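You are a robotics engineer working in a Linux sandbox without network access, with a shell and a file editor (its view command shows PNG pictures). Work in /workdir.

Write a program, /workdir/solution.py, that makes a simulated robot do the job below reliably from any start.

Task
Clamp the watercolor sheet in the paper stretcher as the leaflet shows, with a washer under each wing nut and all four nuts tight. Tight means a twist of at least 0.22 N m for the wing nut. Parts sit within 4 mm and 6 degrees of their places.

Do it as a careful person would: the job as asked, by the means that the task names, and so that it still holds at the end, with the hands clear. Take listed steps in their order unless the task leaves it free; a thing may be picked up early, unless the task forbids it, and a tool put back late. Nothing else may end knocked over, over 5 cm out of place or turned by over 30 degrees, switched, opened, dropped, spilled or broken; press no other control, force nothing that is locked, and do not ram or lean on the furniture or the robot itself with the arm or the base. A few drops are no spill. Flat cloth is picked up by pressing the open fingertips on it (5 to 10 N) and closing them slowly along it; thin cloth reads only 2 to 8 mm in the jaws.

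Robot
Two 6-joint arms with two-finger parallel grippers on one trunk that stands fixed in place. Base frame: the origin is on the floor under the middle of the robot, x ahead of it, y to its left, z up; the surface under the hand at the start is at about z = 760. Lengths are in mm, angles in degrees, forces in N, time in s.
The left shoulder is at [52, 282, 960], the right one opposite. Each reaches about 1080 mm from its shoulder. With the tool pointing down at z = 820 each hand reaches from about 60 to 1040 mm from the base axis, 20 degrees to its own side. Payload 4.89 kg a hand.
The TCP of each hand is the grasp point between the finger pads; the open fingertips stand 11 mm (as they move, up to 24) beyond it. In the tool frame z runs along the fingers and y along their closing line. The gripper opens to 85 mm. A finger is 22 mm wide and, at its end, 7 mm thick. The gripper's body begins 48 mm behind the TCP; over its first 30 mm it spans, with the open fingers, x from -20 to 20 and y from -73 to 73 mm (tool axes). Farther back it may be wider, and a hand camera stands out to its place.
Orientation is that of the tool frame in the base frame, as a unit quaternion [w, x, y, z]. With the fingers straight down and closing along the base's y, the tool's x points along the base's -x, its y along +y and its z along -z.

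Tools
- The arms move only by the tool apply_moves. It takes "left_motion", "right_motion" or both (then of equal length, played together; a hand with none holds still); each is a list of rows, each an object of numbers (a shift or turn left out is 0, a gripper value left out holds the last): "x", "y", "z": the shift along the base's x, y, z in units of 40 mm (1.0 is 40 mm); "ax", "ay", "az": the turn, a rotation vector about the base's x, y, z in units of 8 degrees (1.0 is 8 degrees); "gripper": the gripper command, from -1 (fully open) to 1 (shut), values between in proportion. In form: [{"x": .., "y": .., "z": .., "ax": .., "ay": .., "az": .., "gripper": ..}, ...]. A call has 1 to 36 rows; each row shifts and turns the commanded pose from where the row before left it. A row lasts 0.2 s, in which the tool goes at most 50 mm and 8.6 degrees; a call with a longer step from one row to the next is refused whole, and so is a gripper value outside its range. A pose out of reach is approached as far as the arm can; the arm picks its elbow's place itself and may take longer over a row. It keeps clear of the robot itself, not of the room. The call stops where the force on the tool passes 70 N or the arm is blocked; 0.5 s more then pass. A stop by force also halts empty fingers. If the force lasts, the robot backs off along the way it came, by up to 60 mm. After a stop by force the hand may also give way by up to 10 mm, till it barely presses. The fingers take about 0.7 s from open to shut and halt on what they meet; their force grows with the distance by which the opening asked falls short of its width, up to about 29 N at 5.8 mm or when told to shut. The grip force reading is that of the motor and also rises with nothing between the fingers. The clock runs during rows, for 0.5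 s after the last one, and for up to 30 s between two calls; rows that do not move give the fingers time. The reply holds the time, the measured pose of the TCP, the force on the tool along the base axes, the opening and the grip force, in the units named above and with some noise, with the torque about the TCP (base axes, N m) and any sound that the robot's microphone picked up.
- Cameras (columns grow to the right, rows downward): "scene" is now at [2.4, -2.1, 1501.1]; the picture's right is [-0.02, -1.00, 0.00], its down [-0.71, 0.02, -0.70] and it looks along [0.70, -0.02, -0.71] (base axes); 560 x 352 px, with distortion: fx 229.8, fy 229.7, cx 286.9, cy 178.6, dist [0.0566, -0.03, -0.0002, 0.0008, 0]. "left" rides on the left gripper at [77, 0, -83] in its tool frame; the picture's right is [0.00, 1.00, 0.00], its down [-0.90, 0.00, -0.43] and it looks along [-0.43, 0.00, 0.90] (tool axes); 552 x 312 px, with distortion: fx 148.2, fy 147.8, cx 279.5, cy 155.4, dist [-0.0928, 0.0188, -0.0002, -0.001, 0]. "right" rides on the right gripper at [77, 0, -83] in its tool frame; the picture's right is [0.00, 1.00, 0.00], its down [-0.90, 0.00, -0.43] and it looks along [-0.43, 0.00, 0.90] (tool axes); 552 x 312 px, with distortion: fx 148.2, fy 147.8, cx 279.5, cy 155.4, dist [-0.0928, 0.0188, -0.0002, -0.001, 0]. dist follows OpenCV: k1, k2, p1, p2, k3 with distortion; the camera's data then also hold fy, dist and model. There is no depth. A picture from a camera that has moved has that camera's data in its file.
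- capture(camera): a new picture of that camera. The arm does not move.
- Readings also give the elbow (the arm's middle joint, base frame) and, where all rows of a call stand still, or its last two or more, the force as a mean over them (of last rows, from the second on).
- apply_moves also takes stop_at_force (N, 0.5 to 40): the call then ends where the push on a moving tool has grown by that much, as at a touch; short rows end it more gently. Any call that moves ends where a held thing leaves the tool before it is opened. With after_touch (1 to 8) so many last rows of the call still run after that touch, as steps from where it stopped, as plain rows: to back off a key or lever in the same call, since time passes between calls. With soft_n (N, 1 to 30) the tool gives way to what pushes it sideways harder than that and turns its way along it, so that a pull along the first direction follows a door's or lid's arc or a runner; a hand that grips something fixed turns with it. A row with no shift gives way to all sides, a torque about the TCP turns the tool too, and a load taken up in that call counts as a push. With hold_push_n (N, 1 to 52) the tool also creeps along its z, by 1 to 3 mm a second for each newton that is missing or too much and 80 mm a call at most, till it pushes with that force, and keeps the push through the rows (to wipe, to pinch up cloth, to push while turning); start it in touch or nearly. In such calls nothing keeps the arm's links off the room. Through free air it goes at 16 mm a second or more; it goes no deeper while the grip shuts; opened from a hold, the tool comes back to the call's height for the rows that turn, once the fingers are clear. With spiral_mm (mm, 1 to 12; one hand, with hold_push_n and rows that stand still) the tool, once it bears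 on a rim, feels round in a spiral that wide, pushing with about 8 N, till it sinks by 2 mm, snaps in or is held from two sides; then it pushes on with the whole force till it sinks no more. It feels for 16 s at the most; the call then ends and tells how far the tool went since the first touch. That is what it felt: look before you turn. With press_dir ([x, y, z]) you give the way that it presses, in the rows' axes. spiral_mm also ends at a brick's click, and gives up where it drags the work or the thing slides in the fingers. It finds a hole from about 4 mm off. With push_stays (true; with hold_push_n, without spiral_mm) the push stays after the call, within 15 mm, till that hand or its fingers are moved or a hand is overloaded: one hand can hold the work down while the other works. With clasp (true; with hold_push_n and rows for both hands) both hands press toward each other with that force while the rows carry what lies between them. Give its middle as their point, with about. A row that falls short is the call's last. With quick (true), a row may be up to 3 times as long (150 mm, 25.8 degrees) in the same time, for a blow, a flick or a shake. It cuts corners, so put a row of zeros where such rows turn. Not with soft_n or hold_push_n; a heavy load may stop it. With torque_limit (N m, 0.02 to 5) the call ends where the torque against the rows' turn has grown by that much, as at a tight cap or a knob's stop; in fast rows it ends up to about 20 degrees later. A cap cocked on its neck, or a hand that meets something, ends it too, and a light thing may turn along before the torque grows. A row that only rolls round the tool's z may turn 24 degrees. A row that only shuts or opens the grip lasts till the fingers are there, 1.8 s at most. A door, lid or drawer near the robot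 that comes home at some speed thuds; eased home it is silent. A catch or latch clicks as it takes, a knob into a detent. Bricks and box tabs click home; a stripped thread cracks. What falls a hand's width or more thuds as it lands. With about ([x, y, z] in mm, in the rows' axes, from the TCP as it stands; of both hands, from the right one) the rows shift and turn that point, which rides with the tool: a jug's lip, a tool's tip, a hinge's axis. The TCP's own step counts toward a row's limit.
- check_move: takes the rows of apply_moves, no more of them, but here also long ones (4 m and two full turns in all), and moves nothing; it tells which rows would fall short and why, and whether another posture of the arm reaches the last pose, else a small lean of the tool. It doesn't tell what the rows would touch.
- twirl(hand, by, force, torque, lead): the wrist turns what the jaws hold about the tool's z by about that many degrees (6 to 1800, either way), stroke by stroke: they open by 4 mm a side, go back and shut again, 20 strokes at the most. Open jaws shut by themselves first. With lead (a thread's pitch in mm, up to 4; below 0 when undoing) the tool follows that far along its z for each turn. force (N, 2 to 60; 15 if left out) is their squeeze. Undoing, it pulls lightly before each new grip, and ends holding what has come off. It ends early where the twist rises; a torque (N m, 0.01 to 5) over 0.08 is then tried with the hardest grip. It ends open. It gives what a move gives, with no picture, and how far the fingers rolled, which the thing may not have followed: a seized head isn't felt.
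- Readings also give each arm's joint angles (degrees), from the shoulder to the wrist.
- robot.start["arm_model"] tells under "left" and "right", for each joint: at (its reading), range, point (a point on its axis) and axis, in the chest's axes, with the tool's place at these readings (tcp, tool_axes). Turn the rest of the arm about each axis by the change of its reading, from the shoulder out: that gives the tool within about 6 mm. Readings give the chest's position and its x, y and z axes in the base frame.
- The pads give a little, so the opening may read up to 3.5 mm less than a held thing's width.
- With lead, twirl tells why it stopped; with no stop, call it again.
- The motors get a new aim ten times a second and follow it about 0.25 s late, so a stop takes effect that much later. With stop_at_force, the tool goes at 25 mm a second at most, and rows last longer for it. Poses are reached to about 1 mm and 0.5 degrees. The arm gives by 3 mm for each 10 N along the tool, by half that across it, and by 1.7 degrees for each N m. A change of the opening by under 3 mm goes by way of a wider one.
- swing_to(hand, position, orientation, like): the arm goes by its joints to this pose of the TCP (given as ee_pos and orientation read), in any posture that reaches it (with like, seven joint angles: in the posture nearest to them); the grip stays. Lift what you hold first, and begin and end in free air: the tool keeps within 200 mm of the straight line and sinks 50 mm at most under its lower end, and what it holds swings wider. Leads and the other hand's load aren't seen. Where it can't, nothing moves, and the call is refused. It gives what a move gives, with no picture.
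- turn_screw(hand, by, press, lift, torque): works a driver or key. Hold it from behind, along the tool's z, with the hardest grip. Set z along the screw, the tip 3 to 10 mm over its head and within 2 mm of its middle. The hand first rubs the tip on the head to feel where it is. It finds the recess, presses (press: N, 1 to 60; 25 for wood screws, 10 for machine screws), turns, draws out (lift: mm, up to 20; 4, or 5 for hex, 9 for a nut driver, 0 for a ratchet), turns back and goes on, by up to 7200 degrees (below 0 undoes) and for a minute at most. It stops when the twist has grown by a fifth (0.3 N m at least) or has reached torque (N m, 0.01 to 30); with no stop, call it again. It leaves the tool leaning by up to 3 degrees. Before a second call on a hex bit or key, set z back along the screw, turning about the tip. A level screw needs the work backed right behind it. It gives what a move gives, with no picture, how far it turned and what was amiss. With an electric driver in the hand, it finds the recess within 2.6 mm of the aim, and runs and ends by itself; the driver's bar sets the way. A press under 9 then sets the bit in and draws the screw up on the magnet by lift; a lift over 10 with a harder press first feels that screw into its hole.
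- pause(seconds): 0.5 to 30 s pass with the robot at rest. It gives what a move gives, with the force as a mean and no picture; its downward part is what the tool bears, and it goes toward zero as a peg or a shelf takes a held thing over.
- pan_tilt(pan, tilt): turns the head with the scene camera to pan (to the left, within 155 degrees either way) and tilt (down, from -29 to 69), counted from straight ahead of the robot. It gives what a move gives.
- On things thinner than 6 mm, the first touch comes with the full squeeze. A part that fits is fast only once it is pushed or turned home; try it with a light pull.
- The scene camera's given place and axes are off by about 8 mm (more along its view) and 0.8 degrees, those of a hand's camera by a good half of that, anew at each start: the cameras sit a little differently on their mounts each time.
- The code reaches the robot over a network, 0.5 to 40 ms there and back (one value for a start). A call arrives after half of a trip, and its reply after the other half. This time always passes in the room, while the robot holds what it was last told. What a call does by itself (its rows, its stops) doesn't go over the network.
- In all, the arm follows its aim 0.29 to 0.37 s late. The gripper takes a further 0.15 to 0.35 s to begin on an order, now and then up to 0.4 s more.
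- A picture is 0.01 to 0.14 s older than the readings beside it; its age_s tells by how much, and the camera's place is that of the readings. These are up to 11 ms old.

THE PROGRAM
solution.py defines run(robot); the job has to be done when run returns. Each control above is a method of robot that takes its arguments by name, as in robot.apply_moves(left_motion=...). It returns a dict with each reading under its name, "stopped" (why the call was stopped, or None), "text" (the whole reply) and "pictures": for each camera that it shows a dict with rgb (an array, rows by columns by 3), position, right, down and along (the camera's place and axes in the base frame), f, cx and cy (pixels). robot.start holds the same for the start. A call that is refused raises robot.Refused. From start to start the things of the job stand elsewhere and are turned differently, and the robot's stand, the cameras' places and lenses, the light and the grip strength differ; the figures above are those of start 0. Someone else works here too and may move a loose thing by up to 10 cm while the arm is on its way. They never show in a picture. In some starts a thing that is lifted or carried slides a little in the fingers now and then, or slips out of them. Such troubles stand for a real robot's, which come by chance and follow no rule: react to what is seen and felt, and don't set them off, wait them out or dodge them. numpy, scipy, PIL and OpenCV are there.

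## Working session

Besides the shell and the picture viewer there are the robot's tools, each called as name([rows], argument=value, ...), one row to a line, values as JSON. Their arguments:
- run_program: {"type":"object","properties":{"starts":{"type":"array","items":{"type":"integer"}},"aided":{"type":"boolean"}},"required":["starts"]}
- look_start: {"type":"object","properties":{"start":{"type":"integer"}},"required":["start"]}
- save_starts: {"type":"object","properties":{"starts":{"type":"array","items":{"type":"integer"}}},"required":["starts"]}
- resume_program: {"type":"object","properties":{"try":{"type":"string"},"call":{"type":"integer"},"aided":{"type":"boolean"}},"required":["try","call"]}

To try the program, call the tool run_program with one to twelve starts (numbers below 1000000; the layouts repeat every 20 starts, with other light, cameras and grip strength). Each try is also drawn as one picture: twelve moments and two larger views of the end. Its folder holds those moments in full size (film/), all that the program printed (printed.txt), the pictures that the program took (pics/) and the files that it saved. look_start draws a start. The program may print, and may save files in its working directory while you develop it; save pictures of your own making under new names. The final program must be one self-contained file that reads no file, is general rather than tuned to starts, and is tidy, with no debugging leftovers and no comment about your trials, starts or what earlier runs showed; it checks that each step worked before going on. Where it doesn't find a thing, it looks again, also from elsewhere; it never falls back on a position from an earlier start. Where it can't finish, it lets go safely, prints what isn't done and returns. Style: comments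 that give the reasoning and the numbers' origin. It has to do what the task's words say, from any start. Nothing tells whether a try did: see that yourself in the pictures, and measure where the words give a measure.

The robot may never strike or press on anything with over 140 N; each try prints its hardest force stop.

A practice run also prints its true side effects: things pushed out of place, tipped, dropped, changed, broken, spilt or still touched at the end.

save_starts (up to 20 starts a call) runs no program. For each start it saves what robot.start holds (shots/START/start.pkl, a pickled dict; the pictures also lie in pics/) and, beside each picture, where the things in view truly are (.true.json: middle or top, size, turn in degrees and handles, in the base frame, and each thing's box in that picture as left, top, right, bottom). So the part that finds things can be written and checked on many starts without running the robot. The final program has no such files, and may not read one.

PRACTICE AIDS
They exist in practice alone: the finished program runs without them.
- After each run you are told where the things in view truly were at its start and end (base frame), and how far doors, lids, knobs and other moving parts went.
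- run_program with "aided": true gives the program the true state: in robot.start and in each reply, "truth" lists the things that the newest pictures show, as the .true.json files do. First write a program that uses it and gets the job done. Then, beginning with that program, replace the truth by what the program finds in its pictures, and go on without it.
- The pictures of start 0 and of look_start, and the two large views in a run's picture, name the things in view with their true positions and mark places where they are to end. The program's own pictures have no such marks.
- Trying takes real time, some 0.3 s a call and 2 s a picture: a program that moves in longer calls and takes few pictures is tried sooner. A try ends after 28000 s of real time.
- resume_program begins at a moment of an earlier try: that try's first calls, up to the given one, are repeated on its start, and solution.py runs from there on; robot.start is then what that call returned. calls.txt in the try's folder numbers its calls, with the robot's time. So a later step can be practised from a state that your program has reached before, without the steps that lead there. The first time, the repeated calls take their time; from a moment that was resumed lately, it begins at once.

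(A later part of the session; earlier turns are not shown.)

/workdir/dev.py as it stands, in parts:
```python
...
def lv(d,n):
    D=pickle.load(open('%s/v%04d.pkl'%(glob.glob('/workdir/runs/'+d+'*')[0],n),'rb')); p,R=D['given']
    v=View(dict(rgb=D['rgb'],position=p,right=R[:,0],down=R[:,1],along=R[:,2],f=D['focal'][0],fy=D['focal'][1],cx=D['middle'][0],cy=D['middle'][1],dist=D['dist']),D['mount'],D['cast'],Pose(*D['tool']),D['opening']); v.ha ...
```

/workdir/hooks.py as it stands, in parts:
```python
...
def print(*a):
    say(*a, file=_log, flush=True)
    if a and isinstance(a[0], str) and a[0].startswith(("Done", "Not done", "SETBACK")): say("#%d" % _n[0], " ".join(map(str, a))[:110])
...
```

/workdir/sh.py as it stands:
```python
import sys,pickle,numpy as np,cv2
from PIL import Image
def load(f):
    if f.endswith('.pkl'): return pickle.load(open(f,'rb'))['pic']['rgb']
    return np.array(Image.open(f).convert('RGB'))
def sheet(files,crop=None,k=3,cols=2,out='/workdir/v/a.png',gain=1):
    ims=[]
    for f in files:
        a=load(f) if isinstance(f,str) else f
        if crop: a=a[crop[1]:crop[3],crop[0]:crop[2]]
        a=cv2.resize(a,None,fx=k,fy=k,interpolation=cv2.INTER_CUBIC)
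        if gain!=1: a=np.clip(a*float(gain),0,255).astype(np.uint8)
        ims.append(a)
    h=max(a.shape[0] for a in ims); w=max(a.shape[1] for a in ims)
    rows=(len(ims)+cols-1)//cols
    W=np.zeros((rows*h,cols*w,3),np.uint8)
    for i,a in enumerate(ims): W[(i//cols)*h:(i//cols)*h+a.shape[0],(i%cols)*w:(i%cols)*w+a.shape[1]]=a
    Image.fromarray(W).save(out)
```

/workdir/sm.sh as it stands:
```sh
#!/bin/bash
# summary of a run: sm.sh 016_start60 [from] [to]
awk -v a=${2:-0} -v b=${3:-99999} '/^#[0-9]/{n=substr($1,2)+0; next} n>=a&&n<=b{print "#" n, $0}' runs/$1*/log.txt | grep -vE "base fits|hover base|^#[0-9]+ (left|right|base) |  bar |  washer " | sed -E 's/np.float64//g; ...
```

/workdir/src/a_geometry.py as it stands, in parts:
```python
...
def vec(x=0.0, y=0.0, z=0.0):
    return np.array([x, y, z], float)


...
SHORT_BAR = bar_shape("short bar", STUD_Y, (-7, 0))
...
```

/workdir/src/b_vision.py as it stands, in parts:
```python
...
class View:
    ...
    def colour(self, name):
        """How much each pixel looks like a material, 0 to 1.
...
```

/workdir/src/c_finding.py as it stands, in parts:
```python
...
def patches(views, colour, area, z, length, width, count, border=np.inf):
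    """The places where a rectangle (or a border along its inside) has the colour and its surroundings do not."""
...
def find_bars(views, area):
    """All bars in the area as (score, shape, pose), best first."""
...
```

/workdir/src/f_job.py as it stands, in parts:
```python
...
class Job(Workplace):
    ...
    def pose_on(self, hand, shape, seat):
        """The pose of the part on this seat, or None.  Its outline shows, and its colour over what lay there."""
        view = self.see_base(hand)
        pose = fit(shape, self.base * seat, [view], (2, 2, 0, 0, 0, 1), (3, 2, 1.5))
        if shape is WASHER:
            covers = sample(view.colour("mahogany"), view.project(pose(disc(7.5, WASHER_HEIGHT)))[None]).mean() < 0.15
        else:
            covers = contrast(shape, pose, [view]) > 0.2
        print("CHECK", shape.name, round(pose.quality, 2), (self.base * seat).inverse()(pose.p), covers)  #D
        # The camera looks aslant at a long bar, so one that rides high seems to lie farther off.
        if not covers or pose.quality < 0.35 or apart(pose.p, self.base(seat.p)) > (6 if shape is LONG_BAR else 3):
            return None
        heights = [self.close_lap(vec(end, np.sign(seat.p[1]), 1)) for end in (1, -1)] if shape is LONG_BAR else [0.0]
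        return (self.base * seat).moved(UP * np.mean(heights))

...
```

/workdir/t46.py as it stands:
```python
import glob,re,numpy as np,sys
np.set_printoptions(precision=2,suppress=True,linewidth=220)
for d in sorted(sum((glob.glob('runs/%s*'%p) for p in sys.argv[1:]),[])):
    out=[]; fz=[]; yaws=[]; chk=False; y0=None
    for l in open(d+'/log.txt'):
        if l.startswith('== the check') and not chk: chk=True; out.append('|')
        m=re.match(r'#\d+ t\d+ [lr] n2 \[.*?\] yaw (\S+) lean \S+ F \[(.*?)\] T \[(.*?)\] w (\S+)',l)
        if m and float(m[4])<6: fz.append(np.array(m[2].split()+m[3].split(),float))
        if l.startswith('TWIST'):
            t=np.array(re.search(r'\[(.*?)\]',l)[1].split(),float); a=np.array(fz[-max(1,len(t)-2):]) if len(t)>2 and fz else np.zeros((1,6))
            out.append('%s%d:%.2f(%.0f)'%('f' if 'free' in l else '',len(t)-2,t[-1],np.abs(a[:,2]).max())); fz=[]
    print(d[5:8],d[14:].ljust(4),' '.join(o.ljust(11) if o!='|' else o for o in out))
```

run_program(starts=[269,270,271,272,273,274,275,276,277,278,279,260])

```text
start 269: the program ran to its end; ended at 1228 s after 736 calls; force stops 0; side effects: none; picture: runs/028_start269/film.png
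truly, at the start (base frame, mm): paper stretcher middle [631.0, -26.0, 784.0], turned -89.0 degrees; watercolor sheet middle [664.0, 250.0, 785.0], turned -90.0 degrees; short lap bar middle [506.0, -273.0, 777.0], turned -72.0 degrees; long lap bar middle [658.0, -335.0, 783.0], turned -90.0 degrees; short lap bar middle [677.0, -199.0, 771.0], turned 1.0 degrees; long lap bar middle [734.0, -436.0, 775.0], turned -110.0 degrees; nylon washer middle [543.0, 340.0, 777.0], turned -90.0 degrees; nylon washer middle [543.0, 280.0, 777.0], turned -90.0 degrees; nylon washer middle [543.0, 220.0, 777.0], turned -90.0 degrees; nylon washer middle [543.0, 160.0, 777.0], turned -90.0 degrees; wing nut middle [658.0, -529.0, 770.0], turned -73.0 degrees; wing nut middle [487.0, -447.0, 770.0], turned 44.0 degrees; wing nut middle [548.0, -466.0, 778.0], turned -83.0 degrees; wing nut middle [607.0, -555.0, 770.0], turned -115.0 degrees; stretcher bar board middle [628.0, -350.0, 768.0], turned -90.0 degrees; watercolour set lid middle [884.0, -425.0, 779.0], turned to -0.0 degrees (shut 0.0, open 184.0)
truly, at the end (base frame, mm): paper stretcher middle [625.0, -18.0, 784.0], turned -90.0 degrees; watercolor sheet middle [626.0, -17.0, 781.0], turned -91.0 degrees; short lap bar middle [626.0, 75.0, 788.0], turned -1.0 degrees; long lap bar middle [686.0, -18.0, 788.0], turned -90.0 degrees; short lap bar middle [624.0, -109.0, 788.0], turned 0.0 degrees; long lap bar middle [564.0, -16.0, 788.0], turned -91.0 degrees; nylon washer middle [563.0, -109.0, 798.0], turned -95.0 degrees; nylon washer middle [686.0, 74.0, 798.0], turned -85.0 degrees; nylon washer middle [685.0, -109.0, 798.0], turned -86.0 degrees; nylon washer middle [564.0, 75.0, 798.0], turned -94.0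 degrees; wing nut middle [564.0, 75.0, 810.0], turned 70.0 degrees; wing nut middle [686.0, 74.0, 810.0], turned 94.0 degrees; wing nut middle [563.0, -109.0, 810.0], turned 88.0 degrees; wing nut middle [685.0, -110.0, 810.0], turned -132.0 degrees; stretcher bar board middle [628.0, -350.0, 768.0], turned -90.0 degrees; paper rest board middle [628.0, 252.0, 772.0], turned -90.0 degrees
truly, parts that move: watercolour set lid turns from 0 (shut) to 184 (open) degrees: -0 at the start, -0 to -0 on the way, -0 at the end
#538 SETBACK the wing nut has been moved
#735 Done: the sheet is clamped and all four wing nuts are tight.

start 270: the program ran to its end; ended at 1168 s after 672 calls; force stops 0; side effects: none; picture: runs/028_start270/film.png
truly, at the start (base frame, mm): paper stretcher middle [612.0, 62.0, 784.0], turned -179.0 degrees; watercolor sheet middle [674.0, 395.0, 785.0], turned -90.0 degrees; short lap bar middle [532.0, -140.0, 783.0], turned -87.0 degrees; long lap bar middle [647.0, -205.0, 781.0], turned 87.0 degrees; short lap bar middle [589.0, -137.0, 783.0], turned -87.0 degrees; long lap bar middle [711.0, -172.0, 783.0], turned -87.0 degrees; nylon washer middle [554.0, 486.0, 777.0], turned -90.0 degrees; nylon washer middle [553.0, 426.0, 777.0], turned -90.0 degrees; nylon washer middle [553.0, 366.0, 777.0], turned -90.0 degrees; nylon washer middle [553.0, 306.0, 777.0], turned -90.0 degrees; wing nut middle [549.0, -386.0, 770.0], turned 35.0 degrees; wing nut middle [524.0, -311.0, 778.0], turned -133.0 degrees; wing nut middle [708.0, -324.0, 778.0], turned -69.0 degrees; wing nut middle [601.0, -397.0, 770.0], turned -38.0 degrees; stretcher bar board middle [625.0, -191.0, 768.0], turned -87.0 degrees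; paper rest board middle [638.0, 395.0, 772.0], turned -90.0 degrees
truly, at the end (base frame, mm): paper stretcher middle [613.0, 59.0, 784.0], turned 179.0 degrees; watercolor sheet middle [613.0, 60.0, 781.0], turned 179.0 degrees; short lap bar middle [521.0, 60.0, 788.0], turned -91.0 degrees; long lap bar middle [612.0, -3.0, 788.0], turned -1.0 degrees; short lap bar middle [705.0, 57.0, 788.0], turned -91.0 degrees; long lap bar middle [614.0, 120.0, 788.0], turned -1.0 degrees; nylon washer middle [522.0, 121.0, 798.0], turned -90.0 degrees; nylon washer middle [704.0, -3.0, 798.0], turned -87.0 degrees; nylon washer middle [521.0, -1.0, 798.0], turned -85.0 degrees; nylon washer middle [706.0, 118.0, 798.0], turned -93.0 degrees; wing nut middle [704.0, -4.0, 810.0], turned 94.0 degrees; wing nut middle [706.0, 118.0, 810.0], turned -117.0 degrees; wing nut middle [522.0, 121.0, 810.0], turned 109.0 degrees; wing nut middle [520.0, -1.0, 810.0], turned 57.0 degrees; stretcher bar board middle [625.0, -191.0, 768.0], turned -87.0 degrees; empty half pan middle [845.0, -385.0, 767.0], turned -108.0 degrees
truly, parts that move: watercolour set lid turns from 0 (shut) to 184 (open) degrees: -0 at the start, -0 to -0 on the way, -0 at the end
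#671 Done: the sheet is clamped and all four wing nuts are tight.

start 271: the program ran to its end; ended at 1186 s after 699 calls; force stops 0; side effects: none; picture: runs/028_start271/film.png
truly, at the start (base frame, mm): paper stretcher middle [634.0, -26.0, 784.0], turned -90.0 degrees; watercolor sheet middle [664.0, 250.0, 785.0], turned -90.0 degrees; short lap bar middle [538.0, -295.0, 783.0], turned -90.0 degrees; long lap bar middle [658.0, -335.0, 783.0], turned -90.0 degrees; short lap bar middle [595.0, -295.0, 783.0], turned -90.0 degrees; long lap bar middle [735.0, -417.0, 780.0], turned -102.0 degrees; nylon washer middle [543.0, 340.0, 777.0], turned -90.0 degrees; nylon washer middle [543.0, 280.0, 777.0], turned -90.0 degrees; nylon washer middle [543.0, 220.0, 777.0], turned -90.0 degrees; nylon washer middle [543.0, 160.0, 777.0], turned -90.0 degrees; wing nut middle [726.0, -248.0, 778.0], turned -5.0 degrees; wing nut middle [600.0, -533.0, 770.0], turned 166.0 degrees; wing nut middle [621.0, -481.0, 778.0], turned 29.0 degrees; wing nut middle [662.0, -197.0, 770.0], turned -168.0 degrees; stretcher bar board middle [628.0, -350.0, 768.0], turned -90.0 degrees; paper rest board middle [628.0, 250.0, 772.0], turned -90.0 degrees
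truly, at the end (base frame, mm): paper stretcher middle [631.0, -28.0, 784.0], turned -90.0 degrees; watercolor sheet middle [632.0, -27.0, 781.0], turned -90.0 degrees; short lap bar middle [631.0, -120.0, 788.0], turned -180.0 degrees; long lap bar middle [569.0, -27.0, 788.0], turned -90.0 degrees; short lap bar middle [631.0, 65.0, 788.0], turned -180.0 degrees; long lap bar middle [693.0, -27.0, 788.0], turned -90.0 degrees; nylon washer middle [570.0, -119.0, 798.0], turned -93.0 degrees; nylon washer middle [692.0, 64.0, 798.0], turned -92.0 degrees; nylon washer middle [692.0, -119.0, 798.0], turned -91.0 degrees; nylon washer middle [570.0, 64.0, 798.0], turned -92.0 degrees; wing nut middle [570.0, 64.0, 810.0], turned 74.0 degrees; wing nut middle [692.0, -119.0, 810.0], turned -133.0 degrees; wing nut middle [570.0, -120.0, 810.0], turned 89.0 degrees; wing nut middle [692.0, 65.0, 810.0], turned -79.0 degrees; stretcher bar board middle [628.0, -350.0, 768.0], turned -90.0 degrees; paper rest board middle [628.0, 250.0, 772.0], turned -90.0 degrees
truly, parts that move: watercolour set lid turns from 0 (shut) to 184 (open) degrees: -0 at the start, -0 to -0 on the way, -0 at the end
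#418 SETBACK the wing nut has been moved
#698 Done: the sheet is clamped and all four wing nuts are tight.

start 272: the program ran to its end; ended at 1230 s after 759 calls; force stops 0; side effects: none; picture: runs/028_start272/film.png
truly, at the start (base frame, mm): paper stretcher middle [755.0, 50.0, 784.0], turned -90.0 degrees; watercolor sheet middle [764.0, 350.0, 785.0], turned -90.0 degrees; short lap bar middle [638.0, -195.0, 783.0], turned -90.0 degrees; long lap bar middle [758.0, -235.0, 783.0], turned -90.0 degrees; short lap bar middle [695.0, -195.0, 783.0], turned -90.0 degrees; long lap bar middle [815.0, -235.0, 783.0], turned -90.0 degrees; nylon washer middle [643.0, 440.0, 777.0], turned -90.0 degrees; nylon washer middle [643.0, 380.0, 777.0], turned -90.0 degrees; nylon washer middle [643.0, 320.0, 777.0], turned -90.0 degrees; nylon washer middle [643.0, 260.0, 777.0], turned -90.0 degrees; wing nut middle [685.0, -308.0, 778.0], turned 108.0 degrees; wing nut middle [587.0, -205.0, 770.0], turned -48.0 degrees; wing nut middle [589.0, -52.0, 770.0], turned 76.0 degrees; wing nut middle [672.0, -386.0, 778.0], turned -89.0 degrees; stretcher bar board middle [728.0, -250.0, 768.0], turned -90.0 degrees; paper rest board middle [728.0, 350.0, 772.0], turned -90.0 degrees
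truly, at the end (base frame, mm): paper stretcher middle [750.0, 53.0, 784.0], turned -93.0 degrees; watercolor sheet middle [749.0, 54.0, 781.0], turned -93.0 degrees; short lap bar middle [754.0, 145.0, 788.0], turned 177.0 degrees; long lap bar middle [688.0, 56.0, 788.0], turned -93.0 degrees; short lap bar middle [746.0, -39.0, 788.0], turned 177.0 degrees; long lap bar middle [811.0, 50.0, 788.0], turned -93.0 degrees; nylon washer middle [684.0, -36.0, 798.0], turned -93.0 degrees; nylon washer middle [816.0, 142.0, 798.0], turned -95.0 degrees; nylon washer middle [806.0, -42.0, 798.0], turned -92.0 degrees; nylon washer middle [693.0, 148.0, 798.0], turned -92.0 degrees; wing nut middle [684.0, -36.0, 810.0], turned -90.0 degrees; wing nut middle [816.0, 141.0, 810.0], turned 60.0 degrees; wing nut middle [694.0, 148.0, 810.0], turned 65.0 degrees; wing nut middle [806.0, -42.0, 810.0], turned 52.0 degrees; stretcher bar board middle [728.0, -250.0, 768.0], turned -90.0 degrees; paper rest board middle [729.0, 350.0, 772.0], turned -90.0 degrees
truly, parts that move: watercolour set lid turns from 0 (shut) to 184 (open) degrees: -0 at the start, -0 to -0 on the way, -0 at the end
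#758 Done: the sheet is clamped and all four wing nuts are tight.

start 273: the program ran to its end; ended at 1308 s after 799 calls; force stops 0; side effects: none; picture: runs/028_start273/film.png
truly, at the start (base frame, mm): paper stretcher middle [745.0, 13.0, 784.0], turned -86.0 degrees; watercolor sheet middle [767.0, 300.0, 785.0], turned -92.0 degrees; short lap bar middle [598.0, -40.0, 767.0], turned -92.0 degrees; long lap bar middle [758.0, -285.0, 783.0], turned -90.0 degrees; short lap bar middle [669.0, -214.0, 783.0], turned -49.0 degrees; long lap bar middle [815.0, -285.0, 783.0], turned -90.0 degrees; nylon washer middle [649.0, 394.0, 777.0], turned -92.0 degrees; nylon washer middle [647.0, 334.0, 777.0], turned -92.0 degrees; nylon washer middle [645.0, 274.0, 777.0], turned -92.0 degrees; nylon washer middle [643.0, 214.0, 777.0], turned -92.0 degrees; wing nut middle [615.0, -334.0, 778.0], turned 167.0 degrees; wing nut middle [637.0, -504.0, 770.0], turned -140.0 degrees; wing nut middle [745.0, -485.0, 770.0], turned 101.0 degrees; wing nut middle [631.0, -452.0, 772.0], turned 130.0 degrees; paper rest board middle [731.0, 301.0, 772.0], turned -92.0 degrees; stretcher bar board middle [728.0, -300.0, 768.0], turned -90.0 degrees
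truly, at the end (base frame, mm): paper stretcher middle [744.0, 9.0, 784.0], turned -85.0 degrees; watercolor sheet middle [744.0, 8.0, 781.0], turned -85.0 degrees; short lap bar middle [753.0, -83.0, 788.0], turned -175.0 degrees; long lap bar middle [683.0, 4.0, 788.0], turned -85.0 degrees; short lap bar middle [736.0, 101.0, 788.0], turned 5.0 degrees; long lap bar middle [805.0, 14.0, 788.0], turned -85.0 degrees; nylon washer middle [691.0, -87.0, 798.0], turned -104.0 degrees; nylon washer middle [797.0, 106.0, 798.0], turned -89.0 degrees; nylon washer middle [813.0, -77.0, 798.0], turned -91.0 degrees; nylon washer middle [677.0, 96.0, 798.0], turned -93.0 degrees; wing nut middle [676.0, 96.0, 810.0], turned -112.0 degrees; wing nut middle [813.0, -77.0, 810.0], turned -130.0 degrees; wing nut middle [691.0, -88.0, 810.0], turned -95.0 degrees; wing nut middle [798.0, 106.0, 810.0], turned -128.0 degrees; stretcher bar board middle [728.0, -300.0, 768.0], turned -90.0 degrees; empty half pan middle [945.0, -485.0, 767.0], turned -108.0 degrees
truly, parts that move: watercolour set lid turns from 0 (shut) to 184 (open) degrees: -0 at the start, -0 to -0 on the way, -0 at the end
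#474 SETBACK the wing nut has been moved
#798 Done: the sheet is clamped and all four wing nuts are tight.

start 274: the program ran to its end; ended at 461 s after 255 calls; force stops 0; side effects: none; picture: runs/028_start274/film.png
truly, at the start (base frame, mm): paper stretcher middle [750.0, 79.0, 784.0], turned -90.0 degrees; watercolor sheet middle [764.0, 400.0, 785.0], turned -92.0 degrees; short lap bar middle [598.0, -62.0, 771.0], turned 90.0 degrees; long lap bar middle [758.0, -185.0, 783.0], turned -90.0 degrees; short lap bar middle [681.0, -409.0, 767.0], turned -5.0 degrees; long lap bar middle [815.0, -185.0, 783.0], turned -90.0 degrees; nylon washer middle [646.0, 493.0, 777.0], turned -92.0 degrees; nylon washer middle [644.0, 433.0, 777.0], turned -92.0 degrees; nylon washer middle [642.0, 373.0, 777.0], turned -92.0 degrees; nylon washer middle [641.0, 313.0, 777.0], turned -92.0 degrees; wing nut middle [681.0, -231.0, 778.0], turned 135.0 degrees; wing nut middle [677.0, -324.0, 778.0], turned 123.0 degrees; wing nut middle [627.0, -367.0, 767.0], turned 6.0 degrees; wing nut middle [764.0, -319.0, 778.0], turned 7.0 degrees; paper rest board middle [728.0, 401.0, 772.0], turned -92.0 degrees; stretcher leaflet middle [972.0, 100.0, 895.0], turned -90.0 degrees
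truly, at the end (base frame, mm): paper stretcher middle [750.0, 80.0, 784.0], turned -90.0 degrees; watercolor sheet middle [750.0, 81.0, 781.0], turned -90.0 degrees; short lap bar middle [750.0, 173.0, 788.0], turned -180.0 degrees; long lap bar middle [758.0, -185.0, 783.0], turned -90.0 degrees; short lap bar middle [676.0, -479.0, 767.0], turned -6.0 degrees; long lap bar middle [815.0, -185.0, 783.0], turned -90.0 degrees; nylon washer middle [646.0, 493.0, 777.0], turned -92.0 degrees; nylon washer middle [644.0, 433.0, 777.0], turned -92.0 degrees; nylon washer middle [642.0, 373.0, 777.0], turned -92.0 degrees; wing nut middle [681.0, -231.0, 778.0], turned 135.0 degrees; wing nut middle [677.0, -324.0, 778.0], turned 123.0 degrees; wing nut middle [627.0, -367.0, 767.0], turned 6.0 degrees; wing nut middle [764.0, -319.0, 778.0], turned 7.0 degrees; stretcher bar board middle [728.0, -200.0, 768.0], turned -90.0 degrees; paper rest board middle [728.0, 401.0, 772.0], turned -92.0 degrees; empty half pan middle [945.0, -385.0, 767.0], turned -108.0 degrees
truly, parts that move: watercolour set lid turns from 0 (shut) to 184 (open) degrees: -0 at the start, -0 to -0 on the way, -0 at the end
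#59 SETBACK the short bar has been moved
#254 Not done: a short bar and what follows (no loose short bar was found).

start 275: the program ran to its end; ended at 1207 s after 717 calls; force stops 0; side effects: none; picture: runs/028_start275/film.png
truly, at the start (base frame, mm): paper stretcher middle [560.0, 41.0, 784.0], turned 176.0 degrees; watercolor sheet middle [614.0, 300.0, 785.0], turned -90.0 degrees; short lap bar middle [488.0, -245.0, 783.0], turned -90.0 degrees; long lap bar middle [608.0, -285.0, 783.0], turned -90.0 degrees; short lap bar middle [545.0, -245.0, 783.0], turned -90.0 degrees; long lap bar middle [676.0, -267.0, 783.0], turned 79.0 degrees; nylon washer middle [493.0, 390.0, 777.0], turned -90.0 degrees; nylon washer middle [493.0, 330.0, 777.0], turned -90.0 degrees; nylon washer middle [493.0, 270.0, 777.0], turned -90.0 degrees; nylon washer middle [493.0, 210.0, 777.0], turned -90.0 degrees; wing nut middle [623.0, -422.0, 778.0], turned 162.0 degrees; wing nut middle [450.0, -252.0, 770.0], turned 101.0 degrees; wing nut middle [483.0, -484.0, 770.0], turned 15.0 degrees; wing nut middle [475.0, -531.0, 770.0], turned 3.0 degrees; paper rest board middle [578.0, 300.0, 772.0], turned -90.0 degrees; stretcher bar board middle [578.0, -300.0, 768.0], turned -90.0 degrees
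truly, at the end (base frame, mm): paper stretcher middle [555.0, 43.0, 784.0], turned 175.0 degrees; watercolor sheet middle [554.0, 44.0, 781.0], turned 175.0 degrees; short lap bar middle [646.0, 36.0, 788.0], turned -95.0 degrees; long lap bar middle [560.0, 104.0, 788.0], turned 175.0 degrees; short lap bar middle [463.0, 52.0, 788.0], turned -96.0 degrees; long lap bar middle [548.0, -18.0, 788.0], turned -5.0 degrees; nylon washer middle [469.0, 113.0, 798.0], turned -113.0 degrees; nylon washer middle [641.0, -26.0, 798.0], turned -83.0 degrees; nylon washer middle [457.0, -9.0, 798.0], turned -99.0 degrees; nylon washer middle [652.0, 96.0, 798.0], turned -90.0 degrees; wing nut middle [652.0, 95.0, 810.0], turned -122.0 degrees; wing nut middle [641.0, -26.0, 810.0], turned -90.0 degrees; wing nut middle [469.0, 113.0, 810.0], turned 107.0 degrees; wing nut middle [458.0, -9.0, 810.0], turned 67.0 degrees; stretcher bar board middle [578.0, -300.0, 768.0], turned -90.0 degrees; paper rest board middle [578.0, 300.0, 772.0], turned -90.0 degrees
truly, parts that move: watercolour set lid turns from 0 (shut) to 184 (open) degrees: -0 at the start, -0 to -0 on the way, -0 at the end
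#352 SETBACK the wing nut has slipped out of the fingers
#716 Done: the sheet is clamped and all four wing nuts are tight.

start 276: the program ran to its end; ended at 1328 s after 825 calls; force stops 0; side effects: none; picture: runs/028_start276/film.png
truly, at the start (base frame, mm): paper stretcher middle [688.0, 12.0, 784.0], turned -87.0 degrees; watercolor sheet middle [714.0, 300.0, 785.0], turned -90.0 degrees; short lap bar middle [551.0, -218.0, 772.0], turned 90.0 degrees; long lap bar middle [708.0, -285.0, 783.0], turned -90.0 degrees; short lap bar middle [640.0, -308.0, 783.0], turned 98.0 degrees; long lap bar middle [765.0, -285.0, 783.0], turned -90.0 degrees; nylon washer middle [593.0, 390.0, 777.0], turned -90.0 degrees; nylon washer middle [593.0, 330.0, 777.0], turned -90.0 degrees; nylon washer middle [593.0, 270.0, 777.0], turned -90.0 degrees; nylon washer middle [593.0, 210.0, 777.0], turned -90.0 degrees; wing nut middle [540.0, -382.0, 767.0], turned -80.0 degrees; wing nut middle [702.0, -457.0, 770.0], turned -64.0 degrees; wing nut middle [567.0, -428.0, 778.0], turned 16.0 degrees; wing nut middle [647.0, -496.0, 770.0], turned -167.0 degrees; paper rest board middle [678.0, 300.0, 772.0], turned -90.0 degrees; stretcher bar board middle [678.0, -300.0, 768.0], turned -90.0 degrees
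truly, at the end (base frame, mm): paper stretcher middle [690.0, 5.0, 784.0], turned -88.0 degrees; watercolor sheet middle [689.0, 5.0, 781.0], turned -89.0 degrees; short lap bar middle [693.0, -87.0, 788.0], turned -178.0 degrees; long lap bar middle [751.0, 7.0, 788.0], turned -88.0 degrees; short lap bar middle [687.0, 97.0, 788.0], turned -178.0 degrees; long lap bar middle [628.0, 3.0, 788.0], turned -88.0 degrees; nylon washer middle [632.0, -88.0, 798.0], turned -94.0 degrees; nylon washer middle [748.0, 99.0, 798.0], turned -93.0 degrees; nylon washer middle [754.0, -84.0, 798.0], turned -91.0 degrees; nylon washer middle [626.0, 96.0, 798.0], turned -112.0 degrees; wing nut middle [753.0, -85.0, 810.0], turned -123.0 degrees; wing nut middle [748.0, 99.0, 810.0], turned 93.0 degrees; wing nut middle [626.0, 95.0, 810.0], turned 68.0 degrees; wing nut middle [631.0, -88.0, 810.0], turned -97.0 degrees; stretcher bar board middle [678.0, -300.0, 768.0], turned -90.0 degrees; paper rest board middle [677.0, 302.0, 772.0], turned -90.0 degrees
truly, parts that move: watercolour set lid turns from 0 (shut) to 184 (open) degrees: -0 at the start, -0 to -0 on the way, -0 at the end
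#592 SETBACK the right hand was stopped: stopped in row 19 (right hand): the held thing left the tool; the commande
#622 SETBACK the right hand was stopped: stopped in row 1 (right hand): the held thing left the tool; the commanded
#824 Done: the sheet is clamped and all four wing nuts are tight.

start 277: the program ran to its end; ended at 1332 s after 845 calls; force stops 0; side effects: none; picture: runs/028_start277/film.png
truly, at the start (base frame, mm): paper stretcher middle [698.0, 51.0, 784.0], turned -89.0 degrees; watercolor sheet middle [714.0, 350.0, 785.0], turned -90.0 degrees; short lap bar middle [549.0, -160.0, 772.0], turned -92.0 degrees; long lap bar middle [708.0, -235.0, 783.0], turned -90.0 degrees; short lap bar middle [645.0, -195.0, 783.0], turned -90.0 degrees; long lap bar middle [765.0, -235.0, 783.0], turned -90.0 degrees; nylon washer middle [593.0, 440.0, 777.0], turned -90.0 degrees; nylon washer middle [593.0, 380.0, 777.0], turned -90.0 degrees; nylon washer middle [593.0, 320.0, 777.0], turned -90.0 degrees; nylon washer middle [593.0, 260.0, 777.0], turned -90.0 degrees; wing nut middle [654.0, -465.0, 770.0], turned -93.0 degrees; wing nut middle [708.0, -461.0, 770.0], turned -26.0 degrees; wing nut middle [688.0, -370.0, 778.0], turned -20.0 degrees; wing nut middle [532.0, -297.0, 767.0], turned -85.0 degrees; stretcher bar board middle [678.0, -250.0, 768.0], turned -90.0 degrees; paper rest board middle [678.0, 350.0, 772.0], turned -90.0 degrees
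truly, at the end (base frame, mm): paper stretcher middle [699.0, 58.0, 784.0], turned -90.0 degrees; watercolor sheet middle [700.0, 58.0, 781.0], turned -90.0 degrees; short lap bar middle [700.0, -33.0, 788.0], turned 180.0 degrees; long lap bar middle [638.0, 58.0, 788.0], turned -90.0 degrees; short lap bar middle [700.0, 150.0, 788.0], turned 0.0 degrees; long lap bar middle [761.0, 58.0, 788.0], turned -90.0 degrees; nylon washer middle [638.0, -34.0, 798.0], turned -95.0 degrees; nylon washer middle [760.0, 150.0, 798.0], turned -90.0 degrees; nylon washer middle [759.0, -34.0, 798.0], turned -93.0 degrees; nylon washer middle [639.0, 150.0, 798.0], turned -93.0 degrees; wing nut middle [638.0, 150.0, 810.0], turned -109.0 degrees; wing nut middle [760.0, 150.0, 810.0], turned 59.0 degrees; wing nut middle [760.0, -34.0, 810.0], turned 54.0 degrees; wing nut middle [638.0, -34.0, 810.0], turned -88.0 degrees; stretcher bar board middle [678.0, -250.0, 768.0], turned -90.0 degrees; paper rest board middle [678.0, 353.0, 772.0], turned -91.0 degrees
truly, parts that move: watercolour set lid turns from 0 (shut) to 184 (open) degrees: -0 at the start, -0 to -0 on the way, -0 at the end
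#405 SETBACK the right hand was stopped: stopped in row 3 (right hand): the force on the tool changed by as much as
#844 Done: the sheet is clamped and all four wing nuts are tight.

start 278: the program ran to its end; ended at 1177 s after 707 calls; force stops 0; side effects: none; picture: runs/028_start278/film.png
truly, at the start (base frame, mm): paper stretcher middle [726.0, -8.0, 784.0], turned -101.0 degrees; watercolor sheet middle [765.0, 301.0, 785.0], turned -91.0 degrees; short lap bar middle [754.0, -458.0, 771.0], turned 7.0 degrees; long lap bar middle [758.0, -285.0, 783.0], turned -90.0 degrees; short lap bar middle [657.0, -238.0, 779.0], turned 158.0 degrees; long lap bar middle [815.0, -285.0, 783.0], turned -90.0 degrees; nylon washer middle [646.0, 393.0, 777.0], turned -91.0 degrees; nylon washer middle [645.0, 333.0, 777.0], turned -91.0 degrees; nylon washer middle [644.0, 273.0, 777.0], turned -91.0 degrees; nylon washer middle [643.0, 213.0, 777.0], turned -91.0 degrees; wing nut middle [639.0, -524.0, 770.0], turned -64.0 degrees; wing nut middle [583.0, -354.0, 770.0], turned 68.0 degrees; wing nut middle [646.0, -333.0, 778.0], turned 105.0 degrees; wing nut middle [647.0, -436.0, 778.0], turned -114.0 degrees; paper rest board middle [729.0, 301.0, 772.0], turned -91.0 degrees; stretcher bar board middle [728.0, -300.0, 768.0], turned -90.0 degrees
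truly, at the end (base frame, mm): paper stretcher middle [729.0, -9.0, 784.0], turned -102.0 degrees; watercolor sheet middle [729.0, -8.0, 781.0], turned -102.0 degrees; short lap bar middle [748.0, 82.0, 788.0], turned -12.0 degrees; long lap bar middle [669.0, 4.0, 788.0], turned -102.0 degrees; short lap bar middle [711.0, -98.0, 788.0], turned 168.0 degrees; long lap bar middle [789.0, -20.0, 788.0], turned -102.0 degrees; nylon washer middle [808.0, 70.0, 798.0], turned -90.0 degrees; nylon washer middle [771.0, -110.0, 798.0], turned -92.0 degrees; nylon washer middle [688.0, 94.0, 798.0], turned -116.0 degrees; nylon washer middle [651.0, -87.0, 798.0], turned -93.0 degrees; wing nut middle [770.0, -111.0, 810.0], turned 50.0 degrees; wing nut middle [651.0, -86.0, 810.0], turned 85.0 degrees; wing nut middle [808.0, 69.0, 810.0], turned -85.0 degrees; wing nut middle [688.0, 94.0, 810.0], turned -117.0 degrees; stretcher bar board middle [728.0, -300.0, 768.0], turned -90.0 degrees; paper rest board middle [729.0, 302.0, 772.0], turned -91.0 degrees
truly, parts that move: watercolour set lid turns from 0 (shut) to 184 (open) degrees: -0 at the start, -0 to -0 on the way, -0 at the end
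#610 SETBACK the wing nut has slipped out of the fingers
#706 Done: the sheet is clamped and all four wing nuts are tight.

start 279: the program ran to its end; ended at 1163 s after 690 calls; force stops 0; side effects: none; picture: runs/028_start279/film.png
truly, at the start (base frame, mm): paper stretcher middle [653.0, -57.0, 784.0], turned -90.0 degrees; watercolor sheet middle [666.0, 257.0, 785.0], turned -91.0 degrees; short lap bar middle [540.0, -348.0, 783.0], turned 85.0 degrees; long lap bar middle [658.0, -335.0, 783.0], turned -90.0 degrees; short lap bar middle [595.0, -295.0, 783.0], turned -90.0 degrees; long lap bar middle [741.0, -438.0, 779.0], turned 106.0 degrees; nylon washer middle [547.0, 348.0, 777.0], turned -91.0 degrees; nylon washer middle [546.0, 288.0, 777.0], turned -91.0 degrees; nylon washer middle [545.0, 228.0, 777.0], turned -91.0 degrees; nylon washer middle [544.0, 168.0, 777.0], turned -91.0 degrees; wing nut middle [488.0, -247.0, 770.0], turned 43.0 degrees; wing nut middle [622.0, -574.0, 770.0], turned -52.0 degrees; wing nut middle [503.0, -95.0, 770.0], turned -8.0 degrees; wing nut middle [538.0, -473.0, 778.0], turned -6.0 degrees; paper rest board middle [630.0, 257.0, 772.0], turned -91.0 degrees; stretcher bar board middle [628.0, -350.0, 768.0], turned -90.0 degrees
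truly, at the end (base frame, mm): paper stretcher middle [654.0, -56.0, 784.0], turned -91.0 degrees; watercolor sheet middle [654.0, -56.0, 781.0], turned -91.0 degrees; short lap bar middle [655.0, 36.0, 788.0], turned -1.0 degrees; long lap bar middle [592.0, -56.0, 788.0], turned -91.0 degrees; short lap bar middle [652.0, -148.0, 788.0], turned 179.0 degrees; long lap bar middle [715.0, -58.0, 788.0], turned 89.0 degrees; nylon washer middle [591.0, -147.0, 798.0], turned -133.0 degrees; nylon washer middle [715.0, 36.0, 798.0], turned -90.0 degrees; nylon washer middle [714.0, -149.0, 798.0], turned -91.0 degrees; nylon washer middle [594.0, 36.0, 798.0], turned -91.0 degrees; wing nut middle [592.0, -147.0, 810.0], turned 75.0 degrees; wing nut middle [594.0, 37.0, 810.0], turned 64.0 degrees; wing nut middle [716.0, 35.0, 810.0], turned 93.0 degrees; wing nut middle [713.0, -149.0, 810.0], turned 46.0 degrees; stretcher bar board middle [628.0, -350.0, 768.0], turned -90.0 degrees; paper rest board middle [630.0, 258.0, 772.0], turned -91.0 degrees
truly, parts that move: watercolour set lid turns from 0 (shut) to 184 (open) degrees: -0 at the start, -0 to -0 on the way, -0 at the end
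#594 SETBACK the right hand was stopped: stopped in row 9 (right hand): the held thing left the tool; the commanded
#689 Done: the sheet is clamped and all four wing nuts are tight.

start 260: the program ran to its end; ended at 1253 s after 765 calls; force stops 0; side effects: none; picture: runs/028_start260/film.png
truly, at the start (base frame, mm): paper stretcher middle [709.0, 85.0, 784.0], turned -100.0 degrees; watercolor sheet middle [770.0, 394.0, 785.0], turned -92.0 degrees; short lap bar middle [638.0, -145.0, 783.0], turned -90.0 degrees; long lap bar middle [758.0, -185.0, 783.0], turned -90.0 degrees; short lap bar middle [695.0, -145.0, 783.0], turned -90.0 degrees; long lap bar middle [815.0, -185.0, 783.0], turned -90.0 degrees; nylon washer middle [652.0, 487.0, 777.0], turned -92.0 degrees; nylon washer middle [650.0, 427.0, 777.0], turned -92.0 degrees; nylon washer middle [648.0, 367.0, 777.0], turned -92.0 degrees; nylon washer middle [646.0, 308.0, 777.0], turned -92.0 degrees; wing nut middle [782.0, -396.0, 770.0], turned -62.0 degrees; wing nut middle [587.0, -340.0, 770.0], turned 68.0 degrees; wing nut middle [679.0, -411.0, 770.0], turned 56.0 degrees; wing nut middle [779.0, -335.0, 778.0], turned -70.0 degrees; paper rest board middle [734.0, 395.0, 772.0], turned -92.0 degrees; stretcher bar board middle [728.0, -200.0, 768.0], turned -90.0 degrees
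truly, at the end (base frame, mm): paper stretcher middle [708.0, 79.0, 784.0], turned -103.0 degrees; watercolor sheet middle [708.0, 78.0, 781.0], turned -102.0 degrees; short lap bar middle [728.0, 169.0, 788.0], turned -12.0 degrees; long lap bar middle [647.0, 92.0, 788.0], turned -103.0 degrees; short lap bar middle [687.0, -12.0, 788.0], turned 167.0 degrees; long lap bar middle [767.0, 65.0, 788.0], turned -103.0 degrees; nylon washer middle [629.0, 2.0, 798.0], turned -95.0 degrees; nylon washer middle [787.0, 155.0, 798.0], turned -96.0 degrees; nylon washer middle [747.0, -25.0, 798.0], turned -96.0 degrees; nylon washer middle [668.0, 181.0, 798.0], turned -94.0 degrees; wing nut middle [628.0, 2.0, 810.0], turned 92.0 degrees; wing nut middle [788.0, 155.0, 810.0], turned 54.0 degrees; wing nut middle [669.0, 182.0, 810.0], turned 64.0 degrees; wing nut middle [747.0, -25.0, 810.0], turned 54.0 degrees; stretcher bar board middle [728.0, -200.0, 768.0], turned -90.0 degrees; paper rest board middle [734.0, 395.0, 772.0], turned -92.0 degrees
truly, parts that move: watercolour set lid turns from 0 (shut) to 184 (open) degrees: -0 at the start, -0 to -0 on the way, -0 at the end
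#764 Done: the sheet is clamped and all four wing nuts are tight.
```

```bash
cd /workdir && ./sm.sh 028_start274 0 260 200 | grep -v "base fits\|  sheet\|holes" | head -70; grep -n "look" runs/028_start274/log.txt | awk -F'[#: ]' '{printf "%s ", $3}'
```

```text
#15 == the sheet
#20 locate sheet [759.5 399.68 791.28] -> (([763.77, 399.31, 785.23]), 88.4, 0.2)
#24 take sheet [-0.06 1.58 0.48] 0.83
#32 sheet 0.7 0.6 [6.11 -0.86 89.63] [-0.29 16.02 -0.58]
#34 sheet 0.75 0.73 [3.84 0.37 80.34] [0.04 15.95 0.04]
#37 sheet 0.77 0.64 [3.34 -0.8 48.82] [0.23 15.47 -0.06]
#39 sheet 0.84 0.61 [-0.02 -0.49 37.33] [-0.04 9.37 -0.18]
#47 == a short bar
#55 locate short bar [679.78 -410.42 766.47] -> (([679.96, -409.78, 766.51]), -5.0, 0.0)
#59 take short bar [-2.18 -3.52 0.03] 0.12
#59 SETBACK the short bar has been moved
#63 CHECK short bar 0.07 [0.74 -0.54 0.] False
#71 locate short bar [679.96 -409.78 766.51] -> None
#80 locate short bar [597.28 -62.37 769.85] -> (([597.82, -62.67, 770.98]), -89.8, 17.7)
#84 take short bar [-0.27 0.07 -0.44] 0.82
#91 held 0.77 [0.92 -0.07 0.16] [0. -1.7 0.02]
#94 DEPTH short bar 5.93 off [0.02 0.1]
#96 SEATED 1.37 [-2.4 -4.8 3.5]
#98 push [6.7 0.47 -1.8] [-0.3 -1.8 -0.7]
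#102 CHECK short bar 0.58 [0.53 -0.65 0.] True
#102 == a short bar
#116 locate short bar [760.25 -216.48 780.] -> None
#124 locate short bar [760.25 -153.47 780.] -> None
#136 locate short bar [815.5 -153.47 780.] -> None
#149 locate short bar [789.5 772.77 780.] -> None
#157 locate short bar [753.75 730.52 780.] -> None
#166 locate short bar [643.25 217.57 780.] -> None
#175 locate short bar [682.25 639.52 780.] -> None
#190 locate short bar [760.25 -219.37 780.] -> None
#198 locate short bar [815.5 -219.37 780.] -> None
#206 locate short bar [757. -153.41 780.] -> None
#214 locate short bar [818.75 -153.41 780.] -> None
#228 locate short bar [685.5 210.37 780.] -> None
#237 locate short bar [568.5 591.86 780.] -> None
#245 locate short bar [812.25 210.37 780.] -> None
#254 locate short bar [568.5 418.37 780.] -> None
#254 Not done: a short bar and what follows (no loose short bar was found).
2 3 5 6 8 9 11 12 14 15 18 20 22 24 32 34 37 39 47 49 52 55 59 63 65 68 71 74 77 80 84 91 102 104 106 108 110 113 116 118 121 124 126 130 133 136 139 141 143 146 149 151 154 157 160 163 166 169 172 175 178 180 182 184 187 190 192 195 198 200 203 206 208 211 214 217 219 222 225 228 231 234 237 240 242 245 248 251 254 
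```

```bash
cd /workdir && cat t33.py; python3 t46.py 028 | tail -30 | cut -c1-200
```

```text
from dev import *
r=sys.argv[1]
ns=[int(f[-8:-4]) for f in sorted(glob.glob('runs/%s/v*.pkl'%r))]
want=list(map(int,sys.argv[2:]))
ns=[n for n in ns if want[0]<=n<=want[1]] if len(want)==2 else want
print(ns)
ims=[]
for n in ns:
    v=lv(r,n); im=np.clip(v.rgb*1.3,0,255).astype('u1').copy(); cv2.putText(im,str(n),(5,20),0,0.7,(0,255,0),2); ims.append(im)
sheet(ims,k=1,cols=3)
028 260  10:0.39(1)  9:0.35(1)   9:0.45(2)   8:0.41(3)  
028 269  10:0.36(1)  10:0.38(1)  9:0.44(1)   7:0.36(1)  
028 270  10:0.40(1)  10:0.42(3)  4:0.39(1)   7:0.33(2)  
028 271  8:0.34(1)   9:0.36(1)   4:0.35(1)   5:0.36(1)  
028 272  12:0.45(1)  9:0.34(1)   7:0.34(1)   8:0.34(1)  
028 273  9:0.43(3)   10:0.40(1)  6:0.38(1)   7:0.35(1)  
028 274  
028 275  10:0.43(3)  8:0.40(2)   7:0.40(2)   7:0.39(1)  
028 276  9:0.33(1)   6:0.32(1)   9:0.35(2)   9:0.34(3)  
028 277  11:0.35(2)  11:0.36(2)  6:0.35(1)   7:0.34(3)  
028 278  9:0.36(1)   7:0.33(1)   6:0.32(1)   7:0.32(2)  
028 279  8:0.37(1)   10:0.40(1)  8:0.41(1)   10:0.36(1) 
```

```bash
cd /workdir && python3 t33.py 028_start274 55 59 65 68 71 104 106 108 178 180 182
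```

```text
[55, 59, 65, 68, 71, 104, 106, 108, 178, 180, 182]
```

View /workdir/v/a.png

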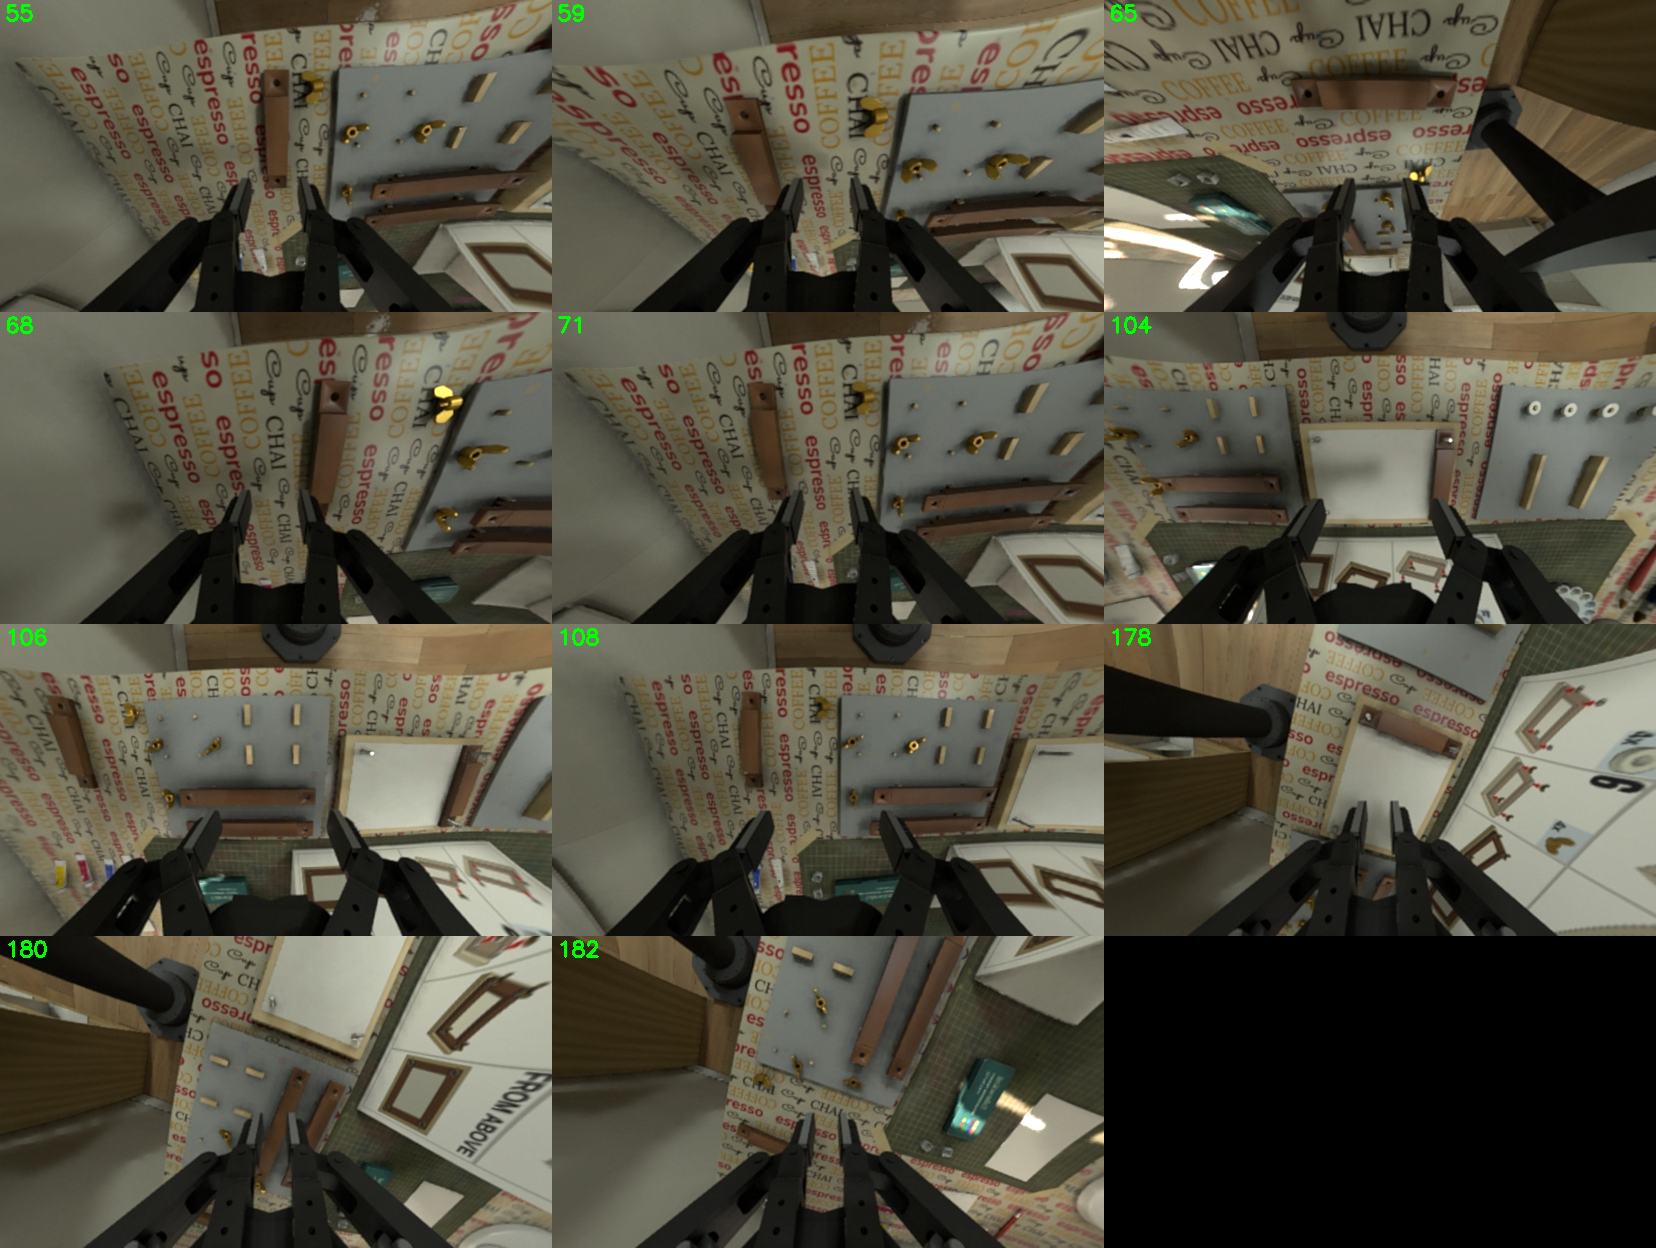

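```bash
cd /workdir && cat > t50.py <<'EOF'
from dev import *
r='028_start274'; o=vec(728,400,760)
for n in (104,106,108,182):
    v=lv(r,n); y=v.camera.p[1]; area=(o[0]-220,o[0]+180,y-280,y+280)
    print(n,v.camera.p,v.cast,[(p.p[:2].round(),p.yaw,round(p.contrast,2)) for p in patches([v],'mahogany',area,780,SHORT_BAR.length,26,10)])
    t=time.time(); print('   ',[(round(s,2),sh.name,p.p.round()) for s,sh,p in find_bars([v],area)],time.time()-t)
v=lv(r,108); sheet([np.clip(v.rgb*1.3,0,255).astype('u1'),np.dstack([v.colour('mahogany')*255]*3).astype('u1')],k=2,cols=1)
EOF
python3 t50.py
```

```text
104 [671.32  83.87 997.47] [0.04 0.2 ] [(array([ 758., -157.]), 88.0, 0.72), (array([ 814., -128.]), 92.0, 0.56), (array([784., 174.]), 176.0, 0.38), (array([563., 301.]), 88.0, 0.32), (array([667., 246.]), 0.0, 0.29), (array([563., -24.]), 88.0, 0.28), (array([788., 200.]), 24.0, 0.28), (array([592., -30.]), 0.0, 0.26), (array([794., 239.]), 0.0, 0.24), (array([641., 194.]), 0.0, 0.23)]
    [(1.57, 'long bar', array([ 767., -206.,  765.])), (0.89, 'short bar', array([772., 162., 811.])), (0.88, 'long bar', array([801., -97., 803.])), (0.67, 'long bar', array([710., 192., 772.])), (0.48, 'short bar', array([565., -20., 782.]))] 4.307747840881348
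106 [ 670.81 -136.72  997.19] [0.04 0.2 ] [(array([ 758., -153.]), 88.0, 0.81), (array([ 817., -153.]), 88.0, 0.71), (array([ 758., -270.]), 92.0, 0.51), (array([ 566., -186.]), 84.0, 0.38), (array([ 778., -404.]), 0.0, 0.36), (array([ 788., -238.]), 56.0, 0.31), (array([664., -43.]), 0.0, 0.3), (array([ 651., -400.]), 0.0, 0.28), (array([563.,  84.]), 104.0, 0.28), (array([589.,  87.]), 0.0, 0.25)]
    [(1.71, 'long bar', array([ 758., -185.,  780.])), (1.5, 'long bar', array([ 816., -185.,  780.])), (0.66, 'long bar', array([ 561., -131.,  765.]))] 4.784397602081299
108 [ 671.51 -355.73  997.38] [0.04 0.2 ] [(array([ 758., -216.]), 88.0, 0.79), (array([ 674., -473.]), 176.0, 0.77), (array([ 814., -148.]), 88.0, 0.68), (array([758., -99.]), 92.0, 0.61), (array([ 784., -603.]), 0.0, 0.48), (array([ 755., -558.]), 0.0, 0.44), (array([ 778., -421.]), 0.0, 0.4), (array([ 664., -606.]), 0.0, 0.38), (array([ 638., -561.]), 0.0, 0.34), (array([ 570., -418.]), 0.0, 0.29)]
    [(1.78, 'long bar', array([ 764., -177.,  769.])), (1.78, 'long bar', array([ 815., -185.,  780.])), (1.62, 'short bar', array([ 675., -480.,  765.])), (0.89, 'long bar', array([ 671., -460.,  802.])), (0.89, 'long bar', array([ 721., -613.,  768.])), (0.78, 'long bar', array([ 790., -427.,  768.]))] 5.495600461959839
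182 [ 714.83 -287.12  996.58] [0.04 0.2 ] [(array([ 758., -219.]), 88.0, 0.81), (array([ 817., -219.]), 92.0, 0.79), (array([ 817., -102.]), 88.0, 0.54), (array([ 654., -466.]), 172.0, 0.42), (array([ 550., -320.]), 104.0, 0.3), (array([ 654., -421.]), 0.0, 0.3), (array([ 788., -232.]), 128.0, 0.23), (array([ 784., -278.]), 4.0, 0.22), (array([ 791., -236.]), 48.00000000000001, 0.21), (array([ 788., -154.]), 52.0, 0.21)]
    [(1.75, 'long bar', array([ 761., -187.,  771.])), (1.53, 'long bar', array([ 817., -187.,  776.])), (1.09, 'short bar', array([ 825., -101.,  765.])), (0.77, 'short bar', array([ 660., -480.,  767.]))] 3.954033136367798
```

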